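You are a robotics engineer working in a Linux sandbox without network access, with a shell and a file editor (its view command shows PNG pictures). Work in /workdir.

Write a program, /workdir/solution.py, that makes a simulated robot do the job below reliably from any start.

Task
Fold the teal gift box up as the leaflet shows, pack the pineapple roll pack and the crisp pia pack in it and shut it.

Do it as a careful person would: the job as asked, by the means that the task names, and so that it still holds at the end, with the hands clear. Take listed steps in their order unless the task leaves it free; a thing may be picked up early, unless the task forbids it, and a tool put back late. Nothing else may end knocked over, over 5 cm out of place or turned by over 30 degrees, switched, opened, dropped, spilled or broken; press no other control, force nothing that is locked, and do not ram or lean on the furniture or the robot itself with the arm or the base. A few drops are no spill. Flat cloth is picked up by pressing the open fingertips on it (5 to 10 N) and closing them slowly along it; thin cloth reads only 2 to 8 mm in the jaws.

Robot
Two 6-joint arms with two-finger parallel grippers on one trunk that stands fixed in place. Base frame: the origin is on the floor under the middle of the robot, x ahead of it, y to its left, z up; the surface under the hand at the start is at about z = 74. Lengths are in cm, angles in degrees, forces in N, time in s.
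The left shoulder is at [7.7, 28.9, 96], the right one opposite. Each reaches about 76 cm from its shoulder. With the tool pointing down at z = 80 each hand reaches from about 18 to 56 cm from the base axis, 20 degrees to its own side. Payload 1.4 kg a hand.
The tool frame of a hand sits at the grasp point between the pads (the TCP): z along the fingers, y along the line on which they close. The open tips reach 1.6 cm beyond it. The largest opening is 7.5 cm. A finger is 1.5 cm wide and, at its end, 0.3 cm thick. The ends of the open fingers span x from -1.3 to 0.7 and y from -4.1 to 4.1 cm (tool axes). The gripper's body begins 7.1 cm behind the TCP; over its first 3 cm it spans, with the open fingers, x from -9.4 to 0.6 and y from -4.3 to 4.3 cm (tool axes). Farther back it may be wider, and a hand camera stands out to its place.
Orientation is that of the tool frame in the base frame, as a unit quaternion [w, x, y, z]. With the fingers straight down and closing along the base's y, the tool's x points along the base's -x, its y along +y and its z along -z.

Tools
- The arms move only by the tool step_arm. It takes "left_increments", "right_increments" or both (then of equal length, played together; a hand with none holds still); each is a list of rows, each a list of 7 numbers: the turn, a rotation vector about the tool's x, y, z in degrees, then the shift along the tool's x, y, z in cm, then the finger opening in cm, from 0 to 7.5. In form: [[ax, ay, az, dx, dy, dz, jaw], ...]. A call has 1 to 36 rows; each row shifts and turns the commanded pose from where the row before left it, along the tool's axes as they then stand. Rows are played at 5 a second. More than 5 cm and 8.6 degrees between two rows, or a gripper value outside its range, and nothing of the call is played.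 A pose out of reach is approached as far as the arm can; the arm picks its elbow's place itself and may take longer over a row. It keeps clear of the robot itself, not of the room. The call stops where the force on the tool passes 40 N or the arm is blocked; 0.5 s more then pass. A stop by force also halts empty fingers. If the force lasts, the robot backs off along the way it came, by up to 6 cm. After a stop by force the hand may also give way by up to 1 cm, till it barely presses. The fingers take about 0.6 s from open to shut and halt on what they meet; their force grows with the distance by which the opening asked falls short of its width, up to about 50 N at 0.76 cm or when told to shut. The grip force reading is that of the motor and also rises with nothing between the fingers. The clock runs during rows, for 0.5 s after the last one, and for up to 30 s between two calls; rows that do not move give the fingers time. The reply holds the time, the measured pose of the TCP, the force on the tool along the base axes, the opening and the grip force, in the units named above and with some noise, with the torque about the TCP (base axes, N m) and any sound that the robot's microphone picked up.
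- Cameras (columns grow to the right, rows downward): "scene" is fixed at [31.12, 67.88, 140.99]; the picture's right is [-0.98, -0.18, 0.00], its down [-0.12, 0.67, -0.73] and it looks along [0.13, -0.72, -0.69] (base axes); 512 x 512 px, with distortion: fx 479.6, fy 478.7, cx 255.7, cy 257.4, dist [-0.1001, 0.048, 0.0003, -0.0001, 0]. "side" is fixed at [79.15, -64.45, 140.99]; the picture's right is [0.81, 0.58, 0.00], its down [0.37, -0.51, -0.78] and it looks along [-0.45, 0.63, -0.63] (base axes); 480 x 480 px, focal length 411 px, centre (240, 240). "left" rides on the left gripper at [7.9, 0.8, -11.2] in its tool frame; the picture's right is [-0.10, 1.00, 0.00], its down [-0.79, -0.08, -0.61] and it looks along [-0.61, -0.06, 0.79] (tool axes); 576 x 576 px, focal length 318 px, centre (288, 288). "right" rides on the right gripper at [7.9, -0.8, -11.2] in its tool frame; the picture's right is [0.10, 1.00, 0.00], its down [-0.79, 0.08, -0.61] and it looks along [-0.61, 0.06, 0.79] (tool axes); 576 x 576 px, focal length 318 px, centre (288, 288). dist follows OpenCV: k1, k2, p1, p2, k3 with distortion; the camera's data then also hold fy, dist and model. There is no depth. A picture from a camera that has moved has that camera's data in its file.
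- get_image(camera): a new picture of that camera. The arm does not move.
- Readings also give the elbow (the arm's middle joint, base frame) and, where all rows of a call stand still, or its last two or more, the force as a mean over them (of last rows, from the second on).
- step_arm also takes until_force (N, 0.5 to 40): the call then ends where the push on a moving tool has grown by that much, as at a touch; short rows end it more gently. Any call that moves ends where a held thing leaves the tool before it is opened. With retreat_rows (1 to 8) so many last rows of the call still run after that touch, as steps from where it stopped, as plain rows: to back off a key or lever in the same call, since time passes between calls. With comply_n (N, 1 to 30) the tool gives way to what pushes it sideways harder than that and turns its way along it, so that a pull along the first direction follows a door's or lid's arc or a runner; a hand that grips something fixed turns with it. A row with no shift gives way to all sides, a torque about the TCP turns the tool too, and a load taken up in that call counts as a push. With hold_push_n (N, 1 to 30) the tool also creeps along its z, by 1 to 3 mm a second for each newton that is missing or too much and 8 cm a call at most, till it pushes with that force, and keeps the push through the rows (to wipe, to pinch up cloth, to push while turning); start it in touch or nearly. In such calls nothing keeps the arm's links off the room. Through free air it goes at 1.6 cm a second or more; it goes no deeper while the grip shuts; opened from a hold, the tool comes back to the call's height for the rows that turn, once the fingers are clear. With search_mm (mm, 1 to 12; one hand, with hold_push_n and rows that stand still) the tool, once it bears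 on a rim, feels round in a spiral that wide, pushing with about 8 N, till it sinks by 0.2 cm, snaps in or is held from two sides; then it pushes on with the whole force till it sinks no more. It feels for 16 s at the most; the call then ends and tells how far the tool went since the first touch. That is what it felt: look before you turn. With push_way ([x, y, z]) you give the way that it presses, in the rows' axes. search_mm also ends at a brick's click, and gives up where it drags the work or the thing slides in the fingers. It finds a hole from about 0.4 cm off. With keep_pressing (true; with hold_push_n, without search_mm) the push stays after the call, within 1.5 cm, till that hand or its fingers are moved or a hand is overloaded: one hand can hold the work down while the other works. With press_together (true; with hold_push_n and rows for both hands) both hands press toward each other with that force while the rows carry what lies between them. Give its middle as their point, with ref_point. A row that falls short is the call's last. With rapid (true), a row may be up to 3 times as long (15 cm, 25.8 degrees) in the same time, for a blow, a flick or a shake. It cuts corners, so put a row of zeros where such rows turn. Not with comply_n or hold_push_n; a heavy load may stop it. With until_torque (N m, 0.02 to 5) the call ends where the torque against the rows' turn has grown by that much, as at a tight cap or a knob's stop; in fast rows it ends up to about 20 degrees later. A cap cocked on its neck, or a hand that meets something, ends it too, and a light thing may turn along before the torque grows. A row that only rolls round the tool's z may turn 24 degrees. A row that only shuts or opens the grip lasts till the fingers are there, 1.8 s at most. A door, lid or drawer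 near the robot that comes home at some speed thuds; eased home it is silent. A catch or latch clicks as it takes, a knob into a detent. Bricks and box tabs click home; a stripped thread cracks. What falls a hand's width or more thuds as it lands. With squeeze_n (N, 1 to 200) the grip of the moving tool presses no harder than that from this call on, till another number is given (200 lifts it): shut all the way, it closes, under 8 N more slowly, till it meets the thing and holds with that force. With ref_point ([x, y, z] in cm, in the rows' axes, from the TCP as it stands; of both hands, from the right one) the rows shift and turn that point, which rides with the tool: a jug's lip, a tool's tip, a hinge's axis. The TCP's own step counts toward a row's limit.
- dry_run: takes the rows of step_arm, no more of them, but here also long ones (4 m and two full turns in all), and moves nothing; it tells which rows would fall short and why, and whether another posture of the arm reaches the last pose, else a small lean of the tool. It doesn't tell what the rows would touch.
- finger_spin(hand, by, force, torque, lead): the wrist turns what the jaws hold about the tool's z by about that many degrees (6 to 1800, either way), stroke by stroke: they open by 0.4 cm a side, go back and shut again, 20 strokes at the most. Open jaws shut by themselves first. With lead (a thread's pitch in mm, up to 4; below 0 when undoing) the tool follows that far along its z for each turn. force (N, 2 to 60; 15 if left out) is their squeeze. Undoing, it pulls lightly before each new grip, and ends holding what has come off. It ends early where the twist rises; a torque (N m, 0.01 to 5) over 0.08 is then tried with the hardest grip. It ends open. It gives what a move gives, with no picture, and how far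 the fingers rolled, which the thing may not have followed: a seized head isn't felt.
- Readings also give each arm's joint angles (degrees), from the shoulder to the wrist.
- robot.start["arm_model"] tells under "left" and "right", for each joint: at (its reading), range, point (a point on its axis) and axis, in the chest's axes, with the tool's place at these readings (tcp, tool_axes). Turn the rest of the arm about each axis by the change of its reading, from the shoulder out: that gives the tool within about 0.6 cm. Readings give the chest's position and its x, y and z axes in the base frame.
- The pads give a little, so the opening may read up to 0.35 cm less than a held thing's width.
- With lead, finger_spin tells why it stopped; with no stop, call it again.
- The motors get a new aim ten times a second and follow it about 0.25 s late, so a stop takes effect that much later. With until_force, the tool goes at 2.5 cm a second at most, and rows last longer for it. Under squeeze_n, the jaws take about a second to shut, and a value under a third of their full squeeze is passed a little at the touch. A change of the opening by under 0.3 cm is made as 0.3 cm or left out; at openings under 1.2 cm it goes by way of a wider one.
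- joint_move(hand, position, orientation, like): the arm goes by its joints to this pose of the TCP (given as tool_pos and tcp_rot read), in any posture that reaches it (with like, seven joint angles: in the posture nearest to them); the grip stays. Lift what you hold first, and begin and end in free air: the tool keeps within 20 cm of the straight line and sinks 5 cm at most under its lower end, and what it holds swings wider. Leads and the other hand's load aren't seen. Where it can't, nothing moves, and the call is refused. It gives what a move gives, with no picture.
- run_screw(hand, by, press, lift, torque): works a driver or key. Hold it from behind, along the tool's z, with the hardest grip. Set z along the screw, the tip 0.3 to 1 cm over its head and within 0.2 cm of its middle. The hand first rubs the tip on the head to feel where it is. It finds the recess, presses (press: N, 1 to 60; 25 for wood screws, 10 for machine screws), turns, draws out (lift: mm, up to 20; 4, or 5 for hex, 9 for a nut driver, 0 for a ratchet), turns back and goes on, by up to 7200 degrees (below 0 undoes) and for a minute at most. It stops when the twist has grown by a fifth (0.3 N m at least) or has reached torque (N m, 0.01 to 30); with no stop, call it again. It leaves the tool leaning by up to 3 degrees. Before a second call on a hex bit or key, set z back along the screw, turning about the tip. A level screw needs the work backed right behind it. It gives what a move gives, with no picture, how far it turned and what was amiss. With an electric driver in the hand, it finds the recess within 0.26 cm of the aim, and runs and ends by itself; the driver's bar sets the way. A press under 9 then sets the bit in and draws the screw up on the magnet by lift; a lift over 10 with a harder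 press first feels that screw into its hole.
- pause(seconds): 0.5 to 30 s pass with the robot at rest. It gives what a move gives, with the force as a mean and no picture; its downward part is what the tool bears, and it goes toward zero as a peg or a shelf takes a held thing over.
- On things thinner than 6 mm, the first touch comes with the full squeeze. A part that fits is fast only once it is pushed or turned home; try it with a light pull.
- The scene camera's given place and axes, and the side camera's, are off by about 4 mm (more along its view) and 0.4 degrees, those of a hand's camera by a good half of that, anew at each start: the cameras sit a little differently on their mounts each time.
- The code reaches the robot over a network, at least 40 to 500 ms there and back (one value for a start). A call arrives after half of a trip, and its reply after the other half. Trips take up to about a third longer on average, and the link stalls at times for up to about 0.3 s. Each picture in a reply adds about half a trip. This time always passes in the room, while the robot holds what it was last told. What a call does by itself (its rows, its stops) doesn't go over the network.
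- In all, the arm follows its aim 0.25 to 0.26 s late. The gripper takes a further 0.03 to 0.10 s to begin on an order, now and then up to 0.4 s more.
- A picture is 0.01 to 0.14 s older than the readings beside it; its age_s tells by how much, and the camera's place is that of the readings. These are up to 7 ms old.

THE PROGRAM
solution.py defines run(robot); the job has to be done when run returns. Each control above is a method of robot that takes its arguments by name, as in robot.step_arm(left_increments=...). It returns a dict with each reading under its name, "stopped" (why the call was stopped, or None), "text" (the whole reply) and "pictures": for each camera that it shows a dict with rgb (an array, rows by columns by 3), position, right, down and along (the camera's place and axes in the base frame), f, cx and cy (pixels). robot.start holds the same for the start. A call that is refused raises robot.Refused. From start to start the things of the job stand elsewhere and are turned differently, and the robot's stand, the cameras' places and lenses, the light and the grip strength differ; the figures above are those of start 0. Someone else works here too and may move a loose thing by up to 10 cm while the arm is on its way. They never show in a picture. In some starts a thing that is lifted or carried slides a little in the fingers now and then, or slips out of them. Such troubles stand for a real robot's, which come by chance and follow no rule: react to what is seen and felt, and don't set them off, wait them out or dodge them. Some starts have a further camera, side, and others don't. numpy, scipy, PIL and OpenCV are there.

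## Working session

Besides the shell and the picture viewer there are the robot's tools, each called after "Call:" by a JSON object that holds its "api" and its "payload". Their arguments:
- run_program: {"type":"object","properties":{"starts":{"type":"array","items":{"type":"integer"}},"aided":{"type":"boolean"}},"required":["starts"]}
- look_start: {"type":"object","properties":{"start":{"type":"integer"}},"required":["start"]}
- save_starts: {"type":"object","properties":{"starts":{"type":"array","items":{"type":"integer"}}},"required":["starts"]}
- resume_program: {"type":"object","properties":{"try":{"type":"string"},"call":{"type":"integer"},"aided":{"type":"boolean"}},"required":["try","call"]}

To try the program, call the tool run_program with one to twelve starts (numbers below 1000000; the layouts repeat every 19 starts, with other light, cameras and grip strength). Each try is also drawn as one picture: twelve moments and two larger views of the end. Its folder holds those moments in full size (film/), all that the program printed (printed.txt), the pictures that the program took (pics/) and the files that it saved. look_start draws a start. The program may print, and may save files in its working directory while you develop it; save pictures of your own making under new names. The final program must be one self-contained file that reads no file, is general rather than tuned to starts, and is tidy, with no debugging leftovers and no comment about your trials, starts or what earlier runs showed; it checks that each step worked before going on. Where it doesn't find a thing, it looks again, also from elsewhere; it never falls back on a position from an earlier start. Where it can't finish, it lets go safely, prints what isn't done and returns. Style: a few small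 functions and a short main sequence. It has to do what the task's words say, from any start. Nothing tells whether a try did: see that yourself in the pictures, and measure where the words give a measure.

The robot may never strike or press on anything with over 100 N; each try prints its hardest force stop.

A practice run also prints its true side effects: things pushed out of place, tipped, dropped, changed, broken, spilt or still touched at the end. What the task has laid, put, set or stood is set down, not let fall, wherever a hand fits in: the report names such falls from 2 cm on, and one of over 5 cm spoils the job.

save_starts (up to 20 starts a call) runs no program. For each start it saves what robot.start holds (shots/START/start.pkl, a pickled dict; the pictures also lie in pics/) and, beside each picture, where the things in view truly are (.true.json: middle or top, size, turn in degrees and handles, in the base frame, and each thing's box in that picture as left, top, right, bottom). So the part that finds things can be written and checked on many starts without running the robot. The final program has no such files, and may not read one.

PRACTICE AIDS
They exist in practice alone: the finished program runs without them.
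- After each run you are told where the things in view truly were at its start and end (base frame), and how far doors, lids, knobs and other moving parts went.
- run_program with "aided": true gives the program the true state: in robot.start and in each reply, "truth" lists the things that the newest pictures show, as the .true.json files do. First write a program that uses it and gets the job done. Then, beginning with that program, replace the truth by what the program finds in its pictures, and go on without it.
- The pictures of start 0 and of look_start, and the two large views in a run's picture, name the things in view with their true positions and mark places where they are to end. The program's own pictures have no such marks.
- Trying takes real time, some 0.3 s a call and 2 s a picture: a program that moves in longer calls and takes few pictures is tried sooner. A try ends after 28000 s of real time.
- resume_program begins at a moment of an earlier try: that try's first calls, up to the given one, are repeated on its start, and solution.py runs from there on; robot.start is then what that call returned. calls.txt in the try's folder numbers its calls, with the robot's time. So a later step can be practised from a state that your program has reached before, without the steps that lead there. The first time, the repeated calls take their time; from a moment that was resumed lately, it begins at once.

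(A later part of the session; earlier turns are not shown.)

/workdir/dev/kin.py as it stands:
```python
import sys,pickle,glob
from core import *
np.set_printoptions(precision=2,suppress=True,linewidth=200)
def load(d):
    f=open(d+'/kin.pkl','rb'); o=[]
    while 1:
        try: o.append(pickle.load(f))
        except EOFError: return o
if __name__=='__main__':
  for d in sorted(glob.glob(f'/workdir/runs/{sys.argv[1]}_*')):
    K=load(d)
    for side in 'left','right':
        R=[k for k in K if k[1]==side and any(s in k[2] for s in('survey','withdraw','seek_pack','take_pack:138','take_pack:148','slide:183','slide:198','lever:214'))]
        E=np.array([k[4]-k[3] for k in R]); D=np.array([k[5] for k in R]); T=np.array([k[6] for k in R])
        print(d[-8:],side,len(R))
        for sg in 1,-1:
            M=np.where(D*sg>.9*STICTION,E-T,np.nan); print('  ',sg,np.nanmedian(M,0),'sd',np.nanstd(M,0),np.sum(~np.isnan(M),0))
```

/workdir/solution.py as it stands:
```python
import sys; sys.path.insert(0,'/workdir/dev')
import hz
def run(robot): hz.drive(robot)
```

```bash
cd /workdir; cat > /tmp/t.py <<'E'
from kin import *
for d,side in ('095_start7','left'),('095_start15','right'):
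  K=[k for k in load('/workdir/runs/'+d) if k[1]==side and 'withdraw' in k[2]]
  for k in K[:5]: print(d,k[0],k[4]-k[3])
E
dev/py /tmp/t.py; grep -hE "squeezed|250|free" runs/07[14]_start0/printed.txt | cut -c1-250
```

```text
095_start7 28 [-0.32  0.17 -0.36  0.08 -0.24 -0.35]
095_start7 71 [-0.29 -0.16  0.16 -0.23 -1.21 -1.08]
095_start7 152 [ 0.5  -1.52  1.02 -0.29 -0.43  0.18]
095_start7 177 [-0.17 -0.86  0.12 -0.9  -0.61 -0.44]
095_start7 202 [ 0.25 -1.41  0.71 -0.76 -0.66  0.27]
095_start15 28 [ 0.03 -0.16  0.45 -0.61 -0.23  0.01]
095_start15 50 [-0.21  0.28 -0.12 -0.13 -0.01 -0.15]
095_start15 95 [-0.85 -0.62  0.87 -0.81  0.83  1.03]
095_start15 135 [-0.76 -0.43  1.33 -0.72  0.98 -0.32]
#209 free ([40.7, 1.1, 74.2], 8.0, 0) F=88 B=88 RFe=90 LBe=-2 RO=90 RT=81 RI=98 lid=2 LW=4
#200 250 [ 0.29 -0.03  0.11] ([41.1, 1.9, 74.1], 8.0, 0) F=86 B=87 LFe=90 LBe=90 RBe=85 LO=90 LT=98 LI=57 lid=2 LW=13 RW=3
#203 squeezed 1.97 1.54 ([41.3, 1.6, 74.1], 8.0, 0) F=86 B=87 LFe=90 LBe=90 RBe=85 LO=90 LT=81 LI=99 lid=3 LW=13 RW=2
#206 free ([41.4, 1.7, 74.2], 7.0, 1) F=88 B=88 LFe=90 LBe=90 RBe=85 LO=90 LT=82 LI=97 lid=2 LW=13
#225 250 [ 0.2  -0.01  0.14] ([41.5, 1.9, 74.1], 6.0, 0) F=88 B=89 RFe=90 LBe=90 RBe=90 LT=82 RO=89 RT=98 RI=57 lid=2 LW=4
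#228 squeezed 1.19 1.51 ([41.7, 2.1, 74.1], 5.0, 0) F=88 B=89 RFe=90 LBe=90 RBe=90 LT=82 RO=90 RT=82 RI=98 lid=2 LW=5
#231 free ([41.7, 2.1, 74.2], 5.0, 0) RFe=90 LBe=90 RBe=90 LT=82 LI=97 RO=90 RT=82 RI=97 lid=2 LW=4
```

```bash
cd /workdir && wc -l dev/core.py dev/model.py dev/sight.py dev/job.py dev/hz.py && cat dev/core.py
```

```text
  257 dev/core.py
   41 dev/model.py
  330 dev/sight.py
  521 dev/job.py
   78 dev/hz.py
 1227 total
import re

import cv2
import numpy as np
from scipy.optimize import lsq_linear
from scipy.spatial.transform import Rotation

TABLE = 74.0
JOINTS = [0, 1, 3, 4, 5, 6]
STICTION = np.array([.42, .95, .88, .9, .7, .75])
SAG = np.array([0, -.15, -.17, 0, 0, 0])
STIFFNESS = np.array([75, 75, 75, 11, 10, 10.])
DOWN = np.diag([-1., 1, -1])
TIP = np.array([.6, 0, 1.3])
OPEN = 7.5
EX, EY, EZ = np.eye(3)


class Trouble(Exception):
    """A step cannot be carried on."""


def turn(axis, degrees):
    return cv2.Rodrigues(np.radians(degrees) * np.asarray(axis, float))[0]


def turn_vector(rotation):
    return np.degrees(Rotation.from_matrix(rotation).as_rotvec())


def frame(rotation=np.eye(3), origin=(0, 0, 0)):
    pose = np.eye(4)
    pose[:3, :3], pose[:3, 3] = rotation, origin
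    return pose


def moved(pose, x=0., y=0., z=0.):
    return frame(origin=(x, y, z)) @ pose


def apply(pose, points):
    return np.asarray(points, float) @ pose[:3, :3].T + pose[:3, 3]


def gap(a, b):
    """Distance and angle between two poses."""
    cosine = (np.trace(a[:3, :3].T @ b[:3, :3]) - 1) / 2
    return np.linalg.norm(a[:3, 3] - b[:3, 3]), np.degrees(np.arccos(np.clip(cosine, -1, 1)))


def blend(a, b, share):
    twist = turn_vector(a[:3, :3].T @ b[:3, :3])
    return frame(a[:3, :3] @ turn(twist, share), a[:3, 3] + share * (b[:3, 3] - a[:3, 3]))


def attitude(heading, pitch=25, lean=0):
    """Fingers down, tilted to point along the heading by pitch and to its left by lean."""
    return turn(EZ, heading) @ turn(EX, lean) @ turn(EY, -pitch) @ DOWN


def hand_at(point, rotation, aside=0.):
    """The tool pose that puts the fingertip, or a point aside of it, at a point."""
    return frame(rotation, np.asarray(point, float) - rotation @ (TIP + aside * EY))


class Arm:
    """Kinematics of one arm, its calibration and what it was last told."""

    def __init__(self, start, side):
        chest, model = np.array(start['chest position']), start['arm_model'][side]
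        self.side, self.sign = side, 1 if side == 'left' else -1
        self.zero = np.array(model['at'])[JOINTS]
        self.low, self.high = (np.array(model['range'])[JOINTS] + [3, -3]).T
        self.low[2] = 22
        self.pivots = np.array(model['point'])[JOINTS] + chest
        axes = np.array(model['axis'])[JOINTS]
        self.axes = axes / np.linalg.norm(axes, axis=1)[:, None]
        self.home = frame(Rotation.from_matrix(np.array(model['tool_axes']).T).as_matrix(), model['tcp'] + chest)
        self.error = np.zeros(9)
        self.jaw = OPEN
        self.read(start)
        self.sent = self.reading
        self.rebase()

    def chain(self, joints):
        link, axes, pivots = np.eye(4), [], []
        for axis, pivot, angle in zip(self.axes, self.pivots, joints - self.zero):
            axes.append(link[:3, :3] @ axis)
            pivots.append(apply(link, pivot))
            rotation = turn(axis, angle)
            link = link @ frame(rotation, pivot - rotation @ pivot)
        return link @ self.home, np.array(axes), np.array(pivots)

    def invert(self, pose, joints, offset=0):
        limits = np.array([self.low, self.high]) + offset
        joints = np.clip(joints, *limits)
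        for stride in 30 * .8 ** np.arange(25):
            now, axes, pivots = self.chain(joints)
            miss = np.r_[pose[:3, 3] - now[:3, 3], 7 * np.radians(turn_vector(pose[:3, :3] @ now[:3, :3].T))]
            if np.linalg.norm(miss) < .005:
                break
            slope = np.r_[np.cross(axes, now[:3, 3] - pivots).T, 7 * axes.T]
            joints = joints + lsq_linear(np.radians(slope), miss, np.clip(limits - joints, -stride, stride), 'bvls').x
        return joints, np.linalg.norm(miss)

    def droop(self, joints):
        """How far the hand's weight bends the wrist beyond its reading."""
        pose, axes, pivots = self.chain(joints)
        return .09 * np.cross(apply(pose, (-2, 0, -14)) - pivots[3], -EZ) @ axes[3] * np.eye(6)[3]

    def true_pose(self, joints=None, error=None):
        joints = self.joints if joints is None else joints
        error = self.error if error is None else error
        return frame(origin=error[6:]) @ self.chain(joints + error[:6] + self.droop(joints))[0]

    def solve(self, pose, near):
        """The joint readings at which the tool truly has this pose, and by how much they miss it."""
        offset = self.error[:6] + self.droop(near)
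        joints, miss = self.invert(frame(origin=-self.error[6:]) @ pose, near + offset, offset)
        return joints - self.error[:6] - self.droop(joints - offset), miss

    def leeway(self, pose):
        """The degrees left to the nearest joint's stop at a pose; below zero where it is out of reach or too near the trunk."""
        joints, miss = self.solve(pose, self.solve(pose, self.zero)[0])
        return min(*joints - self.low, *self.high - joints, 4 * self.room(joints)) - 8 * miss

    def room(self, joints):
        """How far hand, camera and wrist stay clear of the trunk."""
        pose, _, pivots = self.chain(joints)
        parts = np.r_[apply(pose, [(7.9, 0, -11.2), (0, 0, -8), (0, 0, 0)]), pivots[3:4]]
        return min(parts[:, 0] - (19.4, 20.8, 20.8, 19.9) + np.maximum(np.abs(parts[:, 1]) - 30, 0) + 9 * (parts[:, 2] > (88.5, 88.5, 88.5, 200)))

    def read(self, reply):
        w, x, y, z = reply[self.side + '_tcp_rot']
        self.reading = frame(Rotation.from_quat([x, y, z, w]).as_matrix(), reply[self.side + '_tool_pos'])
        self.joints = self.invert(self.reading, np.array(reply[self.side + '_joint angles'])[JOINTS])[0]
        self.width, self.squeeze = reply[self.side + '_width'], reply[self.side + '_gripper_force']

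    def rebase(self):
        """Carry on from where the arm stands."""
        self.aim, self.goal = self.joints, self.true_pose()
        self.drag, self.trim, self.push = np.zeros(6), np.zeros(6), np.zeros(3)

    def order(self):
        """The pose to command so that the soft joints come to their aim against friction and load."""
        pose, axes, pivots = self.chain(self.aim)
        torque = np.cross(axes, (apply(pose, TIP) - pivots) / 100) @ self.push
        joints = self.aim + self.drag + self.trim + SAG + np.degrees(torque / STIFFNESS)
        return moved(self.chain(joints)[0], x=max(-self.room(joints), 0))

    def orders(self, count=1):
        return count * [(self.order(), float(self.jaw))]

    def rows(self, pose, jaw):
        """Rows from the last commanded pose to this one."""
        start, self.sent = self.sent, pose
        distance, angle = gap(start, pose)
        count = int(max(distance / 4.8, angle / 8.3)) + 1
        twist, shift = turn_vector(start[:3, :3].T @ pose[:3, :3]) / count, (pose[:3, 3] - start[:3, 3]) / count
        return [[*twist.tolist(), *(shift @ start[:3, :3] @ turn(twist, i)).tolist(), jaw] for i in range(count)]

    def links(self):
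        """Points along the arm from the shoulder to the wrist."""
        pivots = self.chain(self.joints)[2]
        return np.vstack([np.linspace(pivots[i], pivots[i + 1], 7) for i in (1, 2)])

    def tip(self, aside=0.):
        return apply(self.true_pose(), TIP + aside * EY)

    def lag(self):
        return np.linalg.norm(self.tip() - apply(self.true_pose(self.aim), TIP))

    def level(self, height):
        """Correct the calibration by a touch: the fingertip stands at this height."""
        self.error[8] += np.clip(height - self.tip()[2], -.4, .4)
        self.goal = self.true_pose(self.aim)


class Hand(Arm):
    """An arm that moves."""

    def __init__(self, robot, side):
        super().__init__(robot.start, side)
        self.robot, self.heard = robot, ''

    def plan(self, *poses, jaw=None, push=(0, 0, 0), step=3., swing=7., rest=1):
        """Orders through the poses, with an opening and a force to exert: one for all poses or one for each."""
        pushes = np.broadcast_to(np.asarray(push, float), (len(poses), 3))
        jaws = np.broadcast_to(self.jaw if jaw is None else jaw, len(poses))
        way, aim, goal, force, opening = [], self.aim, self.goal, self.push, jaws[0]
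        for pose, wanted, width in zip(poses, pushes, jaws):
            distance, angle = gap(goal, pose)
            count = int(max(distance / step, angle / swing, np.linalg.norm(wanted - force) / 9)) + 1
            for share in np.arange(1, count + 1) / count:
                aim, miss = self.solve(blend(goal, pose, share), aim)
                if miss > 6:
                    raise Trouble(f'the {self.side} hand cannot reach {np.round(pose[:3, 3])}')
                way.append((aim, force + share * (wanted - force), opening + share * (width - opening)))
            goal, force, opening = pose, wanted, width
        self.goal, orders = goal, []
        for aim, self.push, self.jaw in way:
            self.drag = np.clip(self.drag + 10 * (aim - self.aim), -STICTION, STICTION)
            self.aim, self.trim = aim, self.trim * .7
            orders += self.orders()
        return orders + self.orders(rest)

    def move(self, *poses, squeeze=None, **how):
        play({self: self.plan(*poses, **how)}, **({'squeeze_n': squeeze} if squeeze else {}))

    def settle(self, within=.15, tries=3, limit=2.):
        """Correct what friction and load have left of the way to the goal."""
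        for _ in range(tries):
            if self.lag() < within:
                break
            if self.lag() > 5:
                raise Trouble(f'the {self.side} hand is caught')
            miss = self.aim - self.joints
            off = np.abs(miss) > [.08, .1, .1, .2, .2, .3]
            onward = miss * self.drag > .5 * np.abs(miss) * STICTION
            self.trim = np.clip(self.trim + off * miss * np.where(onward, 1, .4), -limit * 20 / STIFFNESS ** .6, limit * 20 / STIFFNESS ** .6)
            self.drag = np.where(off, np.sign(miss) * STICTION, self.drag)
            play({self: self.orders(2)})

    def grip(self, jaw, squeeze=200, rest=4):
        self.jaw = jaw
        play({self: self.orders(rest)}, squeeze_n=squeeze)


def play(plans, **options):
    """Play the orders of one hand or of both together."""
    robot, done, length = next(iter(plans)).robot, 0, max(map(len, plans.values()))
    while done < length:
        rows, owners, before = {hand: [] for hand in plans}, [], {hand: hand.sent for hand in plans}
        while done < length and len(owners) < 33:
            new = {hand: hand.rows(*orders[min(done, len(orders) - 1)]) for hand, orders in plans.items()}
            count = max(map(len, new.values()))
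            for hand in plans:
                rows[hand] += new[hand] + (count - len(new[hand])) * [[0.] * 6 + new[hand][-1][6:]]
            done += 1
            owners += count * [done]
        try:
            reply = robot.step_arm(**{hand.side + '_increments': rows[hand] for hand in plans}, **options)
        except robot.Refused as refusal:
            for hand in plans:
                hand.sent = before[hand]
            raise Trouble(str(refusal))
        lost = re.search(r'row (\d+).*held thing left', reply['stopped'] or '')
        hitch = reply['stopped'] or next((line for line in reply['text'].split('\n') if 'short' in line), None)
        for hand in plans:
            hand.read(reply)
            hand.heard += reply['text']
            if reply['stopped']:
                hand.sent = hand.reading
        if lost:
            done = owners[int(lost[1]) - 1]
        elif hitch:
            raise Trouble(hitch)
```

```bash
cd /workdir && cat dev/job.py
```

```text
from sight import *
from contextlib import suppress

PACKS = {'yellow': 'pineapple roll pack', 'red': 'crisp pia pack'}
PACK_GRIP = {'yellow': 4.6, 'red': 5.1}
SURVEY = [((-70, 15, -30), (38, 22, 9)), ((-50, 50, -45), (32, 12, 9)), ((-10, 55, -15), (40, 14, 11)),
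          ((10, -10, -15), (40, 14, 17)), ((-80, 0, 0), (46, 22, 17)), ((-80, 50, 45), (42, 20, 13))]

EAR_WAYS = {  # x, y, z, heading, pitch, lean
    'back': [(8.8, 13.1, 2.6, -90, 57, 0), (5.6, 13.1, 2.6, -90, 57, 0), (3.3, 12.2, 2.6, -85, 55, 5), (2.1, 10.4, 2.7, -75, 52, 5),
             (1.9, 8.2, 2.7, -65, 50, 5), (2.3, 6.3, 2.5, -55, 50, 5), (3.4, 5, 2.2, -45, 50, 5)],
    'front': [(-9, 12.8, 1.3, -90, 48, 22), (-5.6, 12.8, 1.3, -90, 48, 22), (-3.8, 12.1, 1.8, -90, 48, 18), (-2.6, 10.5, 2.6, -90, 50, 10),
              (-2.3, 8.3, 2.9, -90, 50, 3), (-2.8, 6.3, 2.7, -90, 50, 0), (-3.9, 4.9, 2.3, -90, 50, 0)]}
SIDE_RISE = [  # y, z, lean, opening, inward force, upward force
    (18.6, 3, 45, 0, .3, .5), (17.8, 5.2, 45, 0, .5, .6), (16.2, 7.6, 42, 3, .7, .5), (13.8, 9.3, 38, 6, .8, .2),
    (11.3, 10.3, 36, 6, .9, 0), (8.6, 10.6, 35, 6.5, 1, -.4), (6.3, 10.3, 33, 6.5, 1, -.7), (4.5, 9.5, 32, 6.5, .8, -1.1)]
SIDE_ROLL = [(3.6, 8.2, 28, 6.5, .5, -1.6), (3.3, 6.7, 24, 6.2, 0, -2.2), (3.7, 4.6, 13, 5.2, 0, -2), (5, 2.6, 4, 3.8, 0, -1.5), (5.7, 1.6, 0, 3, 0, -1)]
LATCHED = {'outer': 90, 'top': 82, 'inner': 97, 'front ear': 90, 'back ear': 90}
WING_WAY = [  # x, y, heading, lean
    (8.6, 11.1, -90, 0), (5.6, 11.1, -90, 0), (3.7, 10.6, -85, 5), (2.6, 9.3, -75, 5),
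    (2.4, 7.4, -65, 5), (2.7, 5.6, -55, 5), (3.3, 4.7, -50, 5), (4.15, 4.1, -45, 5)]


def sided(hand, point, heading, pitch, lean=0, aside=0.):
    """A pose that is given for the left hand, mirrored for the right."""
    return hand_at(np.multiply(point, (1, hand.sign, 1)), attitude(hand.sign * heading, pitch, hand.sign * lean), hand.sign * aside)


def pinch(hand, x, y, slant, off=0.):
    """The tool pose, on the flat blank, that takes a panel by its faces from the hand's side and the blank's end."""
    end, out, cosine, sine = np.sign(x) * EX, hand.sign * EY, np.cos(np.radians(slant)), np.sin(np.radians(slant))
    along, across = -cosine * end - sine * out, cosine * out - sine * end
    return hand_at((x, hand.sign * y, CARD / 2 + off), np.c_[across, np.cross(along, across), along])


def crease(length, angle):
    """The moment in N cm that bends a crease of this length to an angle."""
    return .022 * length * min(angle, .37 * angle + 8.2)


def easiest(hand, options, poses):
    """The first option whose poses the arm reaches with ease, or else the one that it reaches best."""
    return max(options, key=lambda option: min(5, *map(hand.leeway, poses(option))))


def rest_pose(hand):
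    return sided(hand, (34, 27, TABLE + 20), -60, 22)


def withdraw(*hands):
    play({hand: hand.plan(moved(hand.goal, z=max(TABLE + 15 - hand.goal[2, 3], 0)), rest_pose(hand), jaw=[hand.jaw, 0], step=4)
          for hand in hands}, squeeze_n=200)


def back_off(hand):
    """Let go where the hand stands and leave along the fingers; then take up the arm's command as it is."""
    hand.rebase()
    here = hand.goal
    for pose in here, moved(here @ frame(origin=-4 * EZ), z=2):
        with suppress(Trouble):
            hand.move(pose, jaw=min(hand.width + 1.5, OPEN), rest=3)
    with suppress(Trouble):
        withdraw(hand)
        hand.move(hand.goal, rest=3)
    if hand.lag() > .7:
        hand.aim, hand.goal = hand.joints, hand.true_pose()
        hand.sent = hand.order()


def insist(box, task, done, action, *hands, tries=4):
    """Repeat an action of these hands until the pictures show that it has worked."""
    for _ in range(tries):
        if done():
            return
        try:
            action(box, *hands)
        except Trouble as trouble:
            print(f'Trouble while trying to {task}: {trouble}')
            for hand in hands:
                back_off(hand)
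            box.look({name: angle for name, angle in box.folds.items() if angle > 8}, loose=1.5)
    if not done():
        raise Trouble(f'could not {task}')


def survey(box, *hands):
    """Find the blank, and learn from pictures of it where the hands and cameras truly are."""
    first = [box.view(camera, picture) for camera, picture in box.robot.start['pictures'].items()]
    play({hand: hand.plan(rest_pose(hand), jaw=OPEN, step=4, rest=3) for hand in hands})
    box.photograph()
    for side in box.hands:
        box.mounts[side] = finger_mount([view for view in first + box.views if view.camera == side], box.given_mounts[side])
    box.state[:3] = 38, 0, 0
    box.search(first + box.views, 25, 180)
    box.look(loose=1.5, creep=0, reaches=(40, 25, 16, 10, 6, 4, 3))
    if not box.fits():
        raise Trouble('the blank is not to be seen')
    middle = np.clip(apply(box.pose, 5 * EX)[1], -9, 9)
    for angles, point in SURVEY:
        play({hand: hand.plan(moved(sided(hand, point, *angles), y=middle, z=TABLE), step=4, rest=5) for hand in hands})
        box.look(loose=0, creep=0, reaches=(25, 16, 10, 6, 4, 3), cameras=box.hands)
        box.calibrate_hands()
    box.calibrate_hands(final=True)
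    withdraw(*hands)


def seek_pack(box, colour):
    """Where a pack lies on the table. If it does not show, the hands look for it on their sides."""
    for point in None, (36, 32, 18), (48, 28, 18), (28, 42, 18):
        if point:
            play({hand: hand.plan(moved(sided(hand, point, 0, 15), z=TABLE), step=4, rest=3) for hand in box.hands.values()})
        box.photograph()
        pack = find_pack(box.views, colour)
        if pack is not None:
            return pack
    raise Trouble(f'the {PACKS[colour]} is not to be seen')


def pack_grip(pack, height, pitch=31, lean=0):
    return pack @ hand_at((-1.4, 0, height), attitude(0, pitch, lean))


def grip_gently(hand, width):
    """Close to a set width. The fingers go by whole millimetres, and would go on if they then stood wider than asked."""
    for aim in width, width - .1:
        hand.grip(5.8, rest=2)
        hand.grip(hand.width - round(hand.width - aim, 1) + .038, rest=2)
        if hand.squeeze > .9:
            return True
    return False


def take_pack(box, hand, colour, pack, leans):
    """Grip a pack gently across its width, with the first of these pitches and leans that the arm can reach."""
    for _ in range(4):
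        grips = [(end, lean) for lean in leans for end in (pack, pack @ frame(turn(EZ, 180)))]
        pack, lean = easiest(hand, grips, lambda grip: [pack_grip(grip[0], z, *grip[1]) for z in (.5, 9)])
        hand.move(moved(hand.goal, z=max(TABLE + 10 - hand.goal[2, 3], 0)), pack_grip(pack, 10, *lean), pack_grip(pack, 4, *lean), jaw=OPEN, squeeze=200)
        hand.settle(.2, 2)
        box.photograph([hand.side])
        seen = fit_pack(box.views, colour, pack)
        if seen is not None and gap(seen, pack)[0] < 2 and gap(seen, pack)[1] < 15:
            hand.move(pack_grip(seen, 3.5, *lean), pack_grip(seen, .5, *lean), step=1.5)
            hand.settle(.3, 1)
            if grip_gently(hand, PACK_GRIP[colour]):
                return lean
            hand.grip(OPEN)
        hand.move(pack_grip(pack, 12, *lean))
        pack = seek_pack(box, colour)
    raise Trouble(f'cannot grip the {PACKS[colour]}')


def park_packs(box, left, right):
    """Lay the packs to either side, out of the way of the folding."""
    packs = {colour: seek_pack(box, colour) for colour in PACKS}
    for hand, colour in zip((right, left), sorted(packs, key=lambda colour: packs[colour][1, 3])):
        spot = place(38, 40 * hand.sign, 0)

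        def parked():
            packs[colour] = seek_pack(box, colour)
            return gap(packs[colour], spot)[0] < 2.5 and abs(packs[colour][1, 0]) < .4

        def park(box, hand):
            lean = take_pack(box, hand, colour, packs[colour], [(pitch, lean) for lean in (0, 12, -12) for pitch in (31, 15, 42, 0)])
            hand.move(moved(hand.goal, z=1.4), pack_grip(spot, 1.9, *lean))
            hand.move(pack_grip(spot, .4, *lean), step=.5, push=-EZ)
            hand.grip(OPEN)
            withdraw(hand)

        insist(box, f'lay the {PACKS[colour]} aside', parked, park, hand)


def shift_blank(box, *hands):
    """Draw the flat blank square before the robot, with the fingertips as pegs in the notches behind the back ears."""
    def peg(hand, pose, y, z):
        point = apply(pose, (12.3 + .4 * (y - 9), hand.sign * y, z))
        ahead, aside, _ = point - hand.pivots[0]
        return hand_at(point, attitude(np.degrees(np.arctan2(aside, ahead)), np.interp(np.hypot(ahead, aside), (38, 60), (22, 46))))

    def skim(hand, pose, y):
        """A fingertip that is pushed ahead would dig in, so it goes a little higher."""
        way = (peg(hand, pose, y, 0) - hand.goal)[:2, 3]
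        ahead = way @ hand.goal[:2, 2] / np.linalg.norm(way) / np.linalg.norm(hand.goal[:2, 2])
        return hand.plan(peg(hand, pose, y, lift[hand] + .35 * max(ahead, 0)), step=.7)

    play({hand: hand.plan(peg(hand, box.pose, 11, 8), jaw=0, rest=3) for hand in hands})
    box.look()
    start, lift = box.pose, dict.fromkeys(hands, -.2)
    goal = place(np.clip(min(apply(start, [(12.2, 8.7, 0), (12.2, -8.7, 0)])[:, 0]) - 12.7, 28.5, 35), 0, 0)
    play({hand: hand.plan(peg(hand, start, 11, 6), peg(hand, start, 11, 1.2))
          + hand.plan(peg(hand, start, 11, -.5), step=.4, rest=3) for hand in hands})
    for hand in hands:
        hand.level(TABLE)
    length = max(gap(peg(hand, start, 8.7, 0), peg(hand, goal, 8.7, 0))[0] for hand in hands)
    for stop in [(start, 9.9)] + [(blend(start, goal, share), 8.7) for share in np.linspace(0, 1 + .5 / length, int(length / 1.5) + 2)]:
        play({hand: skim(hand, *stop) for hand in hands})
        for hand in hands:
            lift[hand] = max(lift[hand] + .8 * (TABLE + .12 - hand.tip()[2]) + .2 * max(hand.lag() - 1.2, 0), -.6)
    play({hand: hand.plan(peg(hand, goal, 9.5, .8), peg(hand, goal, 10.5, 8), rest=3) for hand in hands})
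    withdraw(*hands)
    box.look(dict(x=goal[0, 3], y=0, yaw=0))


def pry(box, hand, flap, edge, out, heading, pitch, top, least):
    """Lift a flat flap to a height: one finger stands behind its crease while the other draws its edge up."""
    side, foot = np.sign(turn(EZ, heading) @ EY @ out), np.array([*edge, CARD]) + out * (.7 - OPEN)
    pitch = easiest(hand, pitch + np.arange(0, 16, 5),
                    lambda pitch: [box.pose @ hand_at(foot, attitude(heading, pitch, side * lift), -side * 3.4) for lift in (-6, top)])

    def at(z, lift, width=OPEN):
        return box.pose @ hand_at(foot + z * EZ, attitude(heading, pitch, side * lift), -side * width / 2)

    def lever(box, hand):
        hand.move(at(7, -1.5), jaw=OPEN, squeeze=200, rest=3)
        box.look()
        hand.move(at(5, -1.5), at(1.2, -1.5))
        hand.settle()
        hand.move(at(.1, -1.5), at(0, -1.5), push=[-3 * EZ, -25 * EZ], step=.5)
        hand.move(at(0, 1.5, 6.8), push=-25 * EZ, jaw=0, swing=.5, squeeze=4)
        hand.move(at(0, top, 6.7), push=-25 * EZ, swing=3, squeeze=8)
        hand.move(at(.2, top, 6.6), at(2, top), at(8, top / 2), jaw=OPEN, squeeze=200, rest=3)
        box.look({flap: max(box[flap], 14)})

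    insist(box, f'lift the {flap} flap', lambda: box.height(flap) > least, lever, hand, tries=6)
    withdraw(hand)


def pry_front(box):
    hand = box.hands['left' if box['yaw'] > 4 else 'right']
    pry(box, hand, 'front', (-11.85, 3.5 * hand.sign), -EX, -90 * hand.sign, 15, 38, 1.7)


def set_up(box, left, right):
    """Bring the blank within reach. If its front may then overhang the table, that is lifted first."""
    box.look(creep=0)
    if box['x'] > 37:
        pry_front(box)
    insist(box, 'slide the blank into place', lambda: 27.5 < box['x'] < 36.3 and abs(box['y']) < 2.5 and abs(box['yaw']) < 7,
           shift_blank, left, right, tries=6)


def lift_back(box, hand, helper):
    """Slip a finger under the raised wing and lift the lid, and the back wall with it, while the helper holds the base."""
    def at(wall, y, x=15.75, z=-.1, lid=0):
        return box.pose @ hand_at(apply(panel_pose('lid', {'back': wall, 'lid': lid}), (x, y, z)), attitude(0, max(10 - wall / 5, 0), -55))

    def hold(z):
        return box.pose @ hand_at((-1.8, -4, z), attitude(80, 30))

    helper.move(hold(7), hold(1.3), jaw=6)
    helper.settle(.4, 1)
    helper.move(hold(.4), hold(.2), push=[-3 * EZ, -15 * EZ], step=.5, rest=3)
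    box.look()
    hand.move(at(0, 13.2, 16.25, 7.3), at(0, 13.2, 16.25, 1.3), jaw=0)
    hand.move(at(0, 13, 16.25, .4), step=.5)
    hand.settle()
    hand.move(at(0, 11, 16.25, .4), at(0, 9.8, 16.25, 1.15), at(0, 8.5, 15.95, .85), at(0, 7.2, z=.45), push=-2 * EY, step=.5)
    walls = 8, 15, 22, 32, 42, 55, 68, 80, 92
    forces = [turn(EY, -wall) @ EZ * (crease(16, wall) + 9 * np.cos(np.radians(wall))) / 9.9 - 2 * EY for wall in walls]
    hand.move(*[at(wall, 6.8, lid=wall / 7) for wall in walls], push=forces, step=1)
    hand.settle(.6, 1)
    hand.move(at(75, 6.8), at(55, 7), at(38, 7.3), at(36, 10, z=-.85), at(36, 14, z=-.85))
    helper.move(hold(.6), hold(7))
    withdraw(hand, helper)
    box.look({'back': 40, 'left wing': 20})


def lid_grip(hand, pose, wall, y=5.5, off=0., slant=63):
    return pose @ panel_pose('lid', {'back': wall}) @ pinch(hand, 17.2, y, slant, off)


def carry(box, hand, x, within=(1.3, 5)):
    """Slide the box by its lid until it stands square at this distance before the robot."""
    def at(pose, wall, *where):
        return hand_at(apply(lid_grip(hand, pose, wall, *where), TIP), lid_grip(hand, pose, max(wall, 70), slant=58)[:3, :3])

    def slide(box, hand):
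        wall = box['back']
        hand.move(at(box.pose, wall, 13.5, 1), jaw=6.5, squeeze=200)
        hand.move(at(box.pose, wall, 5.5, 1), at(box.pose, max(wall, 70)), step=1.5)
        hand.settle(.3, 1)
        hand.grip(0, 40)
        hand.move(at(goal, np.clip(wall + 25, 70, 88)), step=1)
        hand.settle(.2, 2)
        hand.grip(6)
        hand.move(at(goal, wall + 3), step=.7)
        hand.move(at(goal, wall + 3, 13.5))
        withdraw(hand)
        box.look({'x': x, 'y': 0, 'yaw': 0, 'back': wall, 'left wing': 14})

    goal = place(x, 0, 0)
    insist(box, 'move the box into reach', lambda: np.less(gap(box.pose, goal), within).all(), slide, hand)


def lift_flaps(box, left, right):
    """Get every panel that has to be taken hold of off the table."""
    def lift(box, *hands):
        pry(box, left, 'left wing', (18.3, 12.35), EY, 0, 30, 38, .65)
        lift_back(box, *hands)

    insist(box, 'lift the back wall', lambda: box['back'] > 30, lift, left, right)
    carry(box, left, 35.7)
    pry_front(box)
    for hand in right, left:
        pry(box, hand, hand.side + ' inner', (1, 20.9 * hand.sign), hand.sign * EY, 0, 15, 42, .75)


def twist_wall(box, hand, wall, grip, bend, least, leave):
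    """Take a wall by its ear and hold it bent far over, until it stays standing."""
    ear = f'{hand.side} {wall} ear'

    def at(angle, out=0., sink=0., bent=None):
        bent = np.interp(angle, (40, 90, 157), (bend, 0, -22)) if bent is None else bent
        return moved(pose @ panel_pose(ear, {wall: angle, ear: bent}) @ moved(grip, y=hand.sign * out), z=-sink)

    def near(out):
        return hand_at(apply(at(max(box[wall], 27), out, bent=box[ear]), TIP), at(first)[:3, :3])

    pose, first = box.pose, max(box[wall], 41)
    hand.move(moved(at(75, 6), z=4), moved(near(3.5), z=2), jaw=2.6, squeeze=200, rest=3)
    box.look()
    pose = box.pose
    hand.move(near(3.5), step=1)
    hand.settle(.2, 2)
    hand.move(near(0), step=1)
    hand.settle(.3, 1)
    for dwell in 20, 30, 30:
        hand.grip(0, 30)
        if hand.width < .1:
            raise Trouble(f'the {ear} is not between the fingers')
        hand.move(*[at(angle, sink=.2) for angle in np.linspace(first, 157, 14)], push=-3 * EZ)
        hand.settle(.2, 1)
        box.robot.pause(seconds=dwell)
        first = least + 2
        hand.move(*[at(angle, sink=.2) for angle in np.linspace(157, first, 8)[1:]], push=-EZ)
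        hand.move(at(first), jaw=3.2, rest=4)
        box.look({wall: first, f'left {wall} ear': -10, f'right {wall} ear': -10})
        if box[wall] > least:
            break
    hand.grip(0, 30)
    hand.move(at(leave, sink=.2, bent=-5), push=-3 * EZ, step=1)
    hand.grip(2.6)
    hand.move(at(leave, 4, bent=-5), moved(at(leave, 6, bent=-5), z=5))
    withdraw(hand)
    box.look({wall: leave})


def raise_walls(box, left, right):
    insist(box, 'stand the back wall up', lambda: box['back'] > 70,
           lambda box, hand: twist_wall(box, hand, 'back', pinch(hand, 9.35, 11.2, 58), 18, 76, 82), right)
    carry(box, left, 42.7)
    insist(box, 'stand the front wall up', lambda: box['front'] > 62,
           lambda box, hand: twist_wall(box, hand, 'front', pinch(hand, -9.45, 11.8, 61), 15, 85, 70), right)


def lean_lid(box, hand, wall):
    hand.move(moved(lid_grip(hand, box.pose, wall), z=-.1), push=-5 * EZ, step=.5)
    hand.settle(.35, 1)
    box.look({'back': wall})


def hold_lid(box, hand, wall):
    """Pinch the standing lid and press the box to the table with it."""
    now = max(box['back'], 74)
    hand.move(lid_grip(hand, box.pose, now, 14, .5), jaw=6, squeeze=200)
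    hand.move(lid_grip(hand, box.pose, now, 5.5, .3), lid_grip(hand, box.pose, now), step=1.5)
    hand.settle(.3, 1)
    hand.grip(0, 50)
    lean_lid(box, hand, wall)


def let_slip(box, hand):
    """Open a pinch and leave to the side."""
    hand.move(hand.goal, rest=2)
    hand.grip(4.5)
    hand.move(moved(hand.goal, *8.5 * hand.sign * box.pose[:3, 1] + EZ))
    withdraw(hand)


def sweep_ear(box, hand, wall):
    """Push an ear in and far over with the fingertips, so that it stays in."""
    way = [box.pose @ sided(hand, stop[:3], *stop[3:]) for stop in EAR_WAYS[wall]]
    inward = -EX if wall == 'back' else EX
    forces = [crease(5.5, angle) / 4.3 * turn(EZ, -angle * hand.sign * inward[0]) @ inward for angle in (0, 10, 35, 60, 90, 120, 150)]
    hand.move(moved(way[0], y=4 * hand.sign, z=5), way[0], jaw=0, squeeze=200)
    hand.settle(.3, 1)
    hand.move(*way[:5], push=forces[:5], step=1)
    hand.settle(.4, 1)
    hand.move(*way[5:], push=forces[5:], step=1)
    hand.settle(.2, 2)
    box.robot.pause(seconds=2)
    hand.move(*way[5:2:-1], box.pose @ sided(hand, (-1.5 * inward[0], 12, 9), -80, 45), step=1, rest=3)
    box.look({f'{hand.side} {wall} ear': 80, wall: box[wall]})


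def nudge_front(box, hand):
    """Push the front wall upright again."""
    def at(x, z):
        return box.pose @ sided(hand, (x, 5, z), -90, 35, 12)

    hand.move(at(-10.5, 10), at(-10, 4), jaw=0)
    hand.move(at(-6.6, 4), step=1, push=EX)
    hand.settle(.3, 1)
    hand.move(at(-8.5, 4.2), at(-9, 10), step=.8, rest=3)
    box.look({'front': 86})


def fold_ears(box, left, right):
    for hand, helper in (right, left), (left, right):
        carry(box, left, 42.5, (2.2, 6))
        hold_lid(box, helper, 81)
        for wall in 'back', 'front':
            sweep_ear(box, hand, wall)
        nudge_front(box, hand)
        withdraw(hand)
        let_slip(box, helper)
        box.look()


def roll_side(box, hand, helper):
    """Sweep a side up, roll it over the ears between the fingers, and press its tabs home."""
    def at(y, z, lean, jaw=0, *_):
        deep = np.interp(z, (1.5, 4.6), (1, 0)) * (y < 9)
        return box.pose @ sided(hand, (-2.1 + .8 * deep, y, z), 0, np.interp(y, (14, 19.5), (36 - 5 * deep, 20)), -lean, -jaw / 2)

    def follow(way, step):
        hand.move(*[at(*stop) for stop in way], jaw=[stop[3] for stop in way], push=[(0, -hand.sign * stop[4], stop[5]) for stop in way], step=step)

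    hold_lid(box, helper, 88 if box[helper.side + ' outer'] > 80 else 81)
    hand.move(at(22.3, 7, 45), at(22.3, .9, 45), jaw=0, squeeze=200)
    hand.settle(.2, 2)
    hand.move(at(21.3, .55, 45), at(19.6, .55, 45), at(19, 1.2, 45), step=.7)
    follow(SIDE_RISE, 1)
    box.look({hand.side + ' outer': 88, hand.side + ' top': 30, hand.side + ' inner': 25})
    lean_lid(box, helper, 90)
    follow(SIDE_ROLL, .7)
    hand.settle(.3, 1)
    hand.heard = ''
    for squeeze in 28, 38, 50:
        hand.move(at(7.8, 1.5, 0), jaw=0, squeeze=squeeze, rest=5)
        hand.move(at(7.9, 1.4, -14), push=-8 * EZ, swing=2.5, rest=3)
        if hand.heard.count('click') > 1:
            break
    hand.move(at(7.9, 1.5, 0), jaw=2.5, rest=2)
    withdraw(hand)
    let_slip(box, helper)
    box.look({f'{hand.side} {part}': angle for part, angle in LATCHED.items()})


def fold_sides(box, left, right):
    for hand, helper in (left, right), (right, left):
        carry(box, left, 42.5, (2.2, 6))
        insist(box, f'latch the {hand.side} side', lambda: box[hand.side + ' outer'] > 84 and hand.heard.count('click') > 1, roll_side, hand, helper, tries=1)


def put_pack(box, hand, colour, level):
    """Set a pack down in the box, lengthwise."""
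    def at(x, y, z):
        return pack_grip(box.pose @ frame(origin=(x, hand.sign * y, 0)), z)

    take_pack(box, hand, colour, seek_pack(box, colour), [(31, 0)])
    hand.move(moved(hand.goal, z=10), at(-3, 16, 11), at(-3, 0, 10), at(.2, 0, 8), step=2.5)
    hand.settle(.2, 2)
    box.look()
    hand.move(at(.3, 0, level + 1.5), step=1.5)
    hand.move(at(.5, 0, level + .4), step=.5, push=-EZ)
    hand.grip(6.4)
    hand.move(at(.4, 0, 7), at(-3, 0, 11), at(-3, 16, 13))
    withdraw(hand)
    box.look()


def fill(box, left, right):
    put_pack(box, left, 'yellow', CARD)
    put_pack(box, right, 'red', CARD + 1.8)


def tuck_grip(hand, pose, tuck=0, lid=1, x=24.9):
    return pose @ panel_pose('tuck', {'back': 89, 'lid': lid, 'tuck': tuck}) @ pinch(hand, x, 4.3, 50)


def hold_tuck(box, hand):
    """Pinch the top of the standing lid and press the box to the table with it."""
    near = tuck_grip(hand, box.pose, x=25.4)
    hand.move(moved(near, -6, 13 * hand.sign), moved(near, *7 * hand.sign * box.pose[:3, 1]), jaw=5, squeeze=200)
    hand.move(tuck_grip(hand, box.pose), step=1.5)
    hand.settle(.3, 1)
    hand.grip(0, 50)
    hand.move(moved(hand.goal, z=-.1), push=-4 * EZ, rest=3)
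    box.look()


def sweep_wing(box, hand, helper):
    """Push a wing in and hold it far over, so that it stays in."""
    def at(x, y, heading, lean):
        return box.pose @ sided(hand, (x, y, 11.8), heading, 57, lean)

    hold_tuck(box, helper)
    way = [at(*stop) for stop in WING_WAY]
    forces = [crease(10.7, angle) / 4 * turn(EZ, hand.sign * angle) @ -EX for angle in (0, 10, 35, 60, 90, 120, 138, 155)]
    hand.move(at(3, 17, -90, 0), at(8.6, 15.5, -90, 0), way[0], jaw=0, squeeze=200)
    hand.settle(.3, 1)
    hand.move(*way[:5], push=forces[:5], step=1)
    hand.settle(.3, 1)
    hand.move(*way[5:], push=forces[5:], step=1)
    hand.settle(.2, 2)
    box.robot.pause(seconds=15)
    hand.move(*way[6:3:-1], at(-.5, 8, -70, 5), at(-1, 15, -80, 0), step=1)
    withdraw(hand)
    let_slip(box, helper)
    box.look({hand.side + ' wing': 92})


def fold_wings(box, left, right):
    for hand, helper in (right, left), (left, right):
        sweep_wing(box, hand, helper)


STEPS = [(survey, 'find the blank'), (park_packs, 'lay the packs aside'), (set_up, 'slide the blank into place'),
         (lift_flaps, 'lift the flaps'), (raise_walls, 'stand the front and back walls up'), (fold_ears, 'fold the ears in'),
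         (fold_sides, 'roll the sides over'), (fill, 'put the packs in'), (fold_wings, 'fold the wings in')]
```

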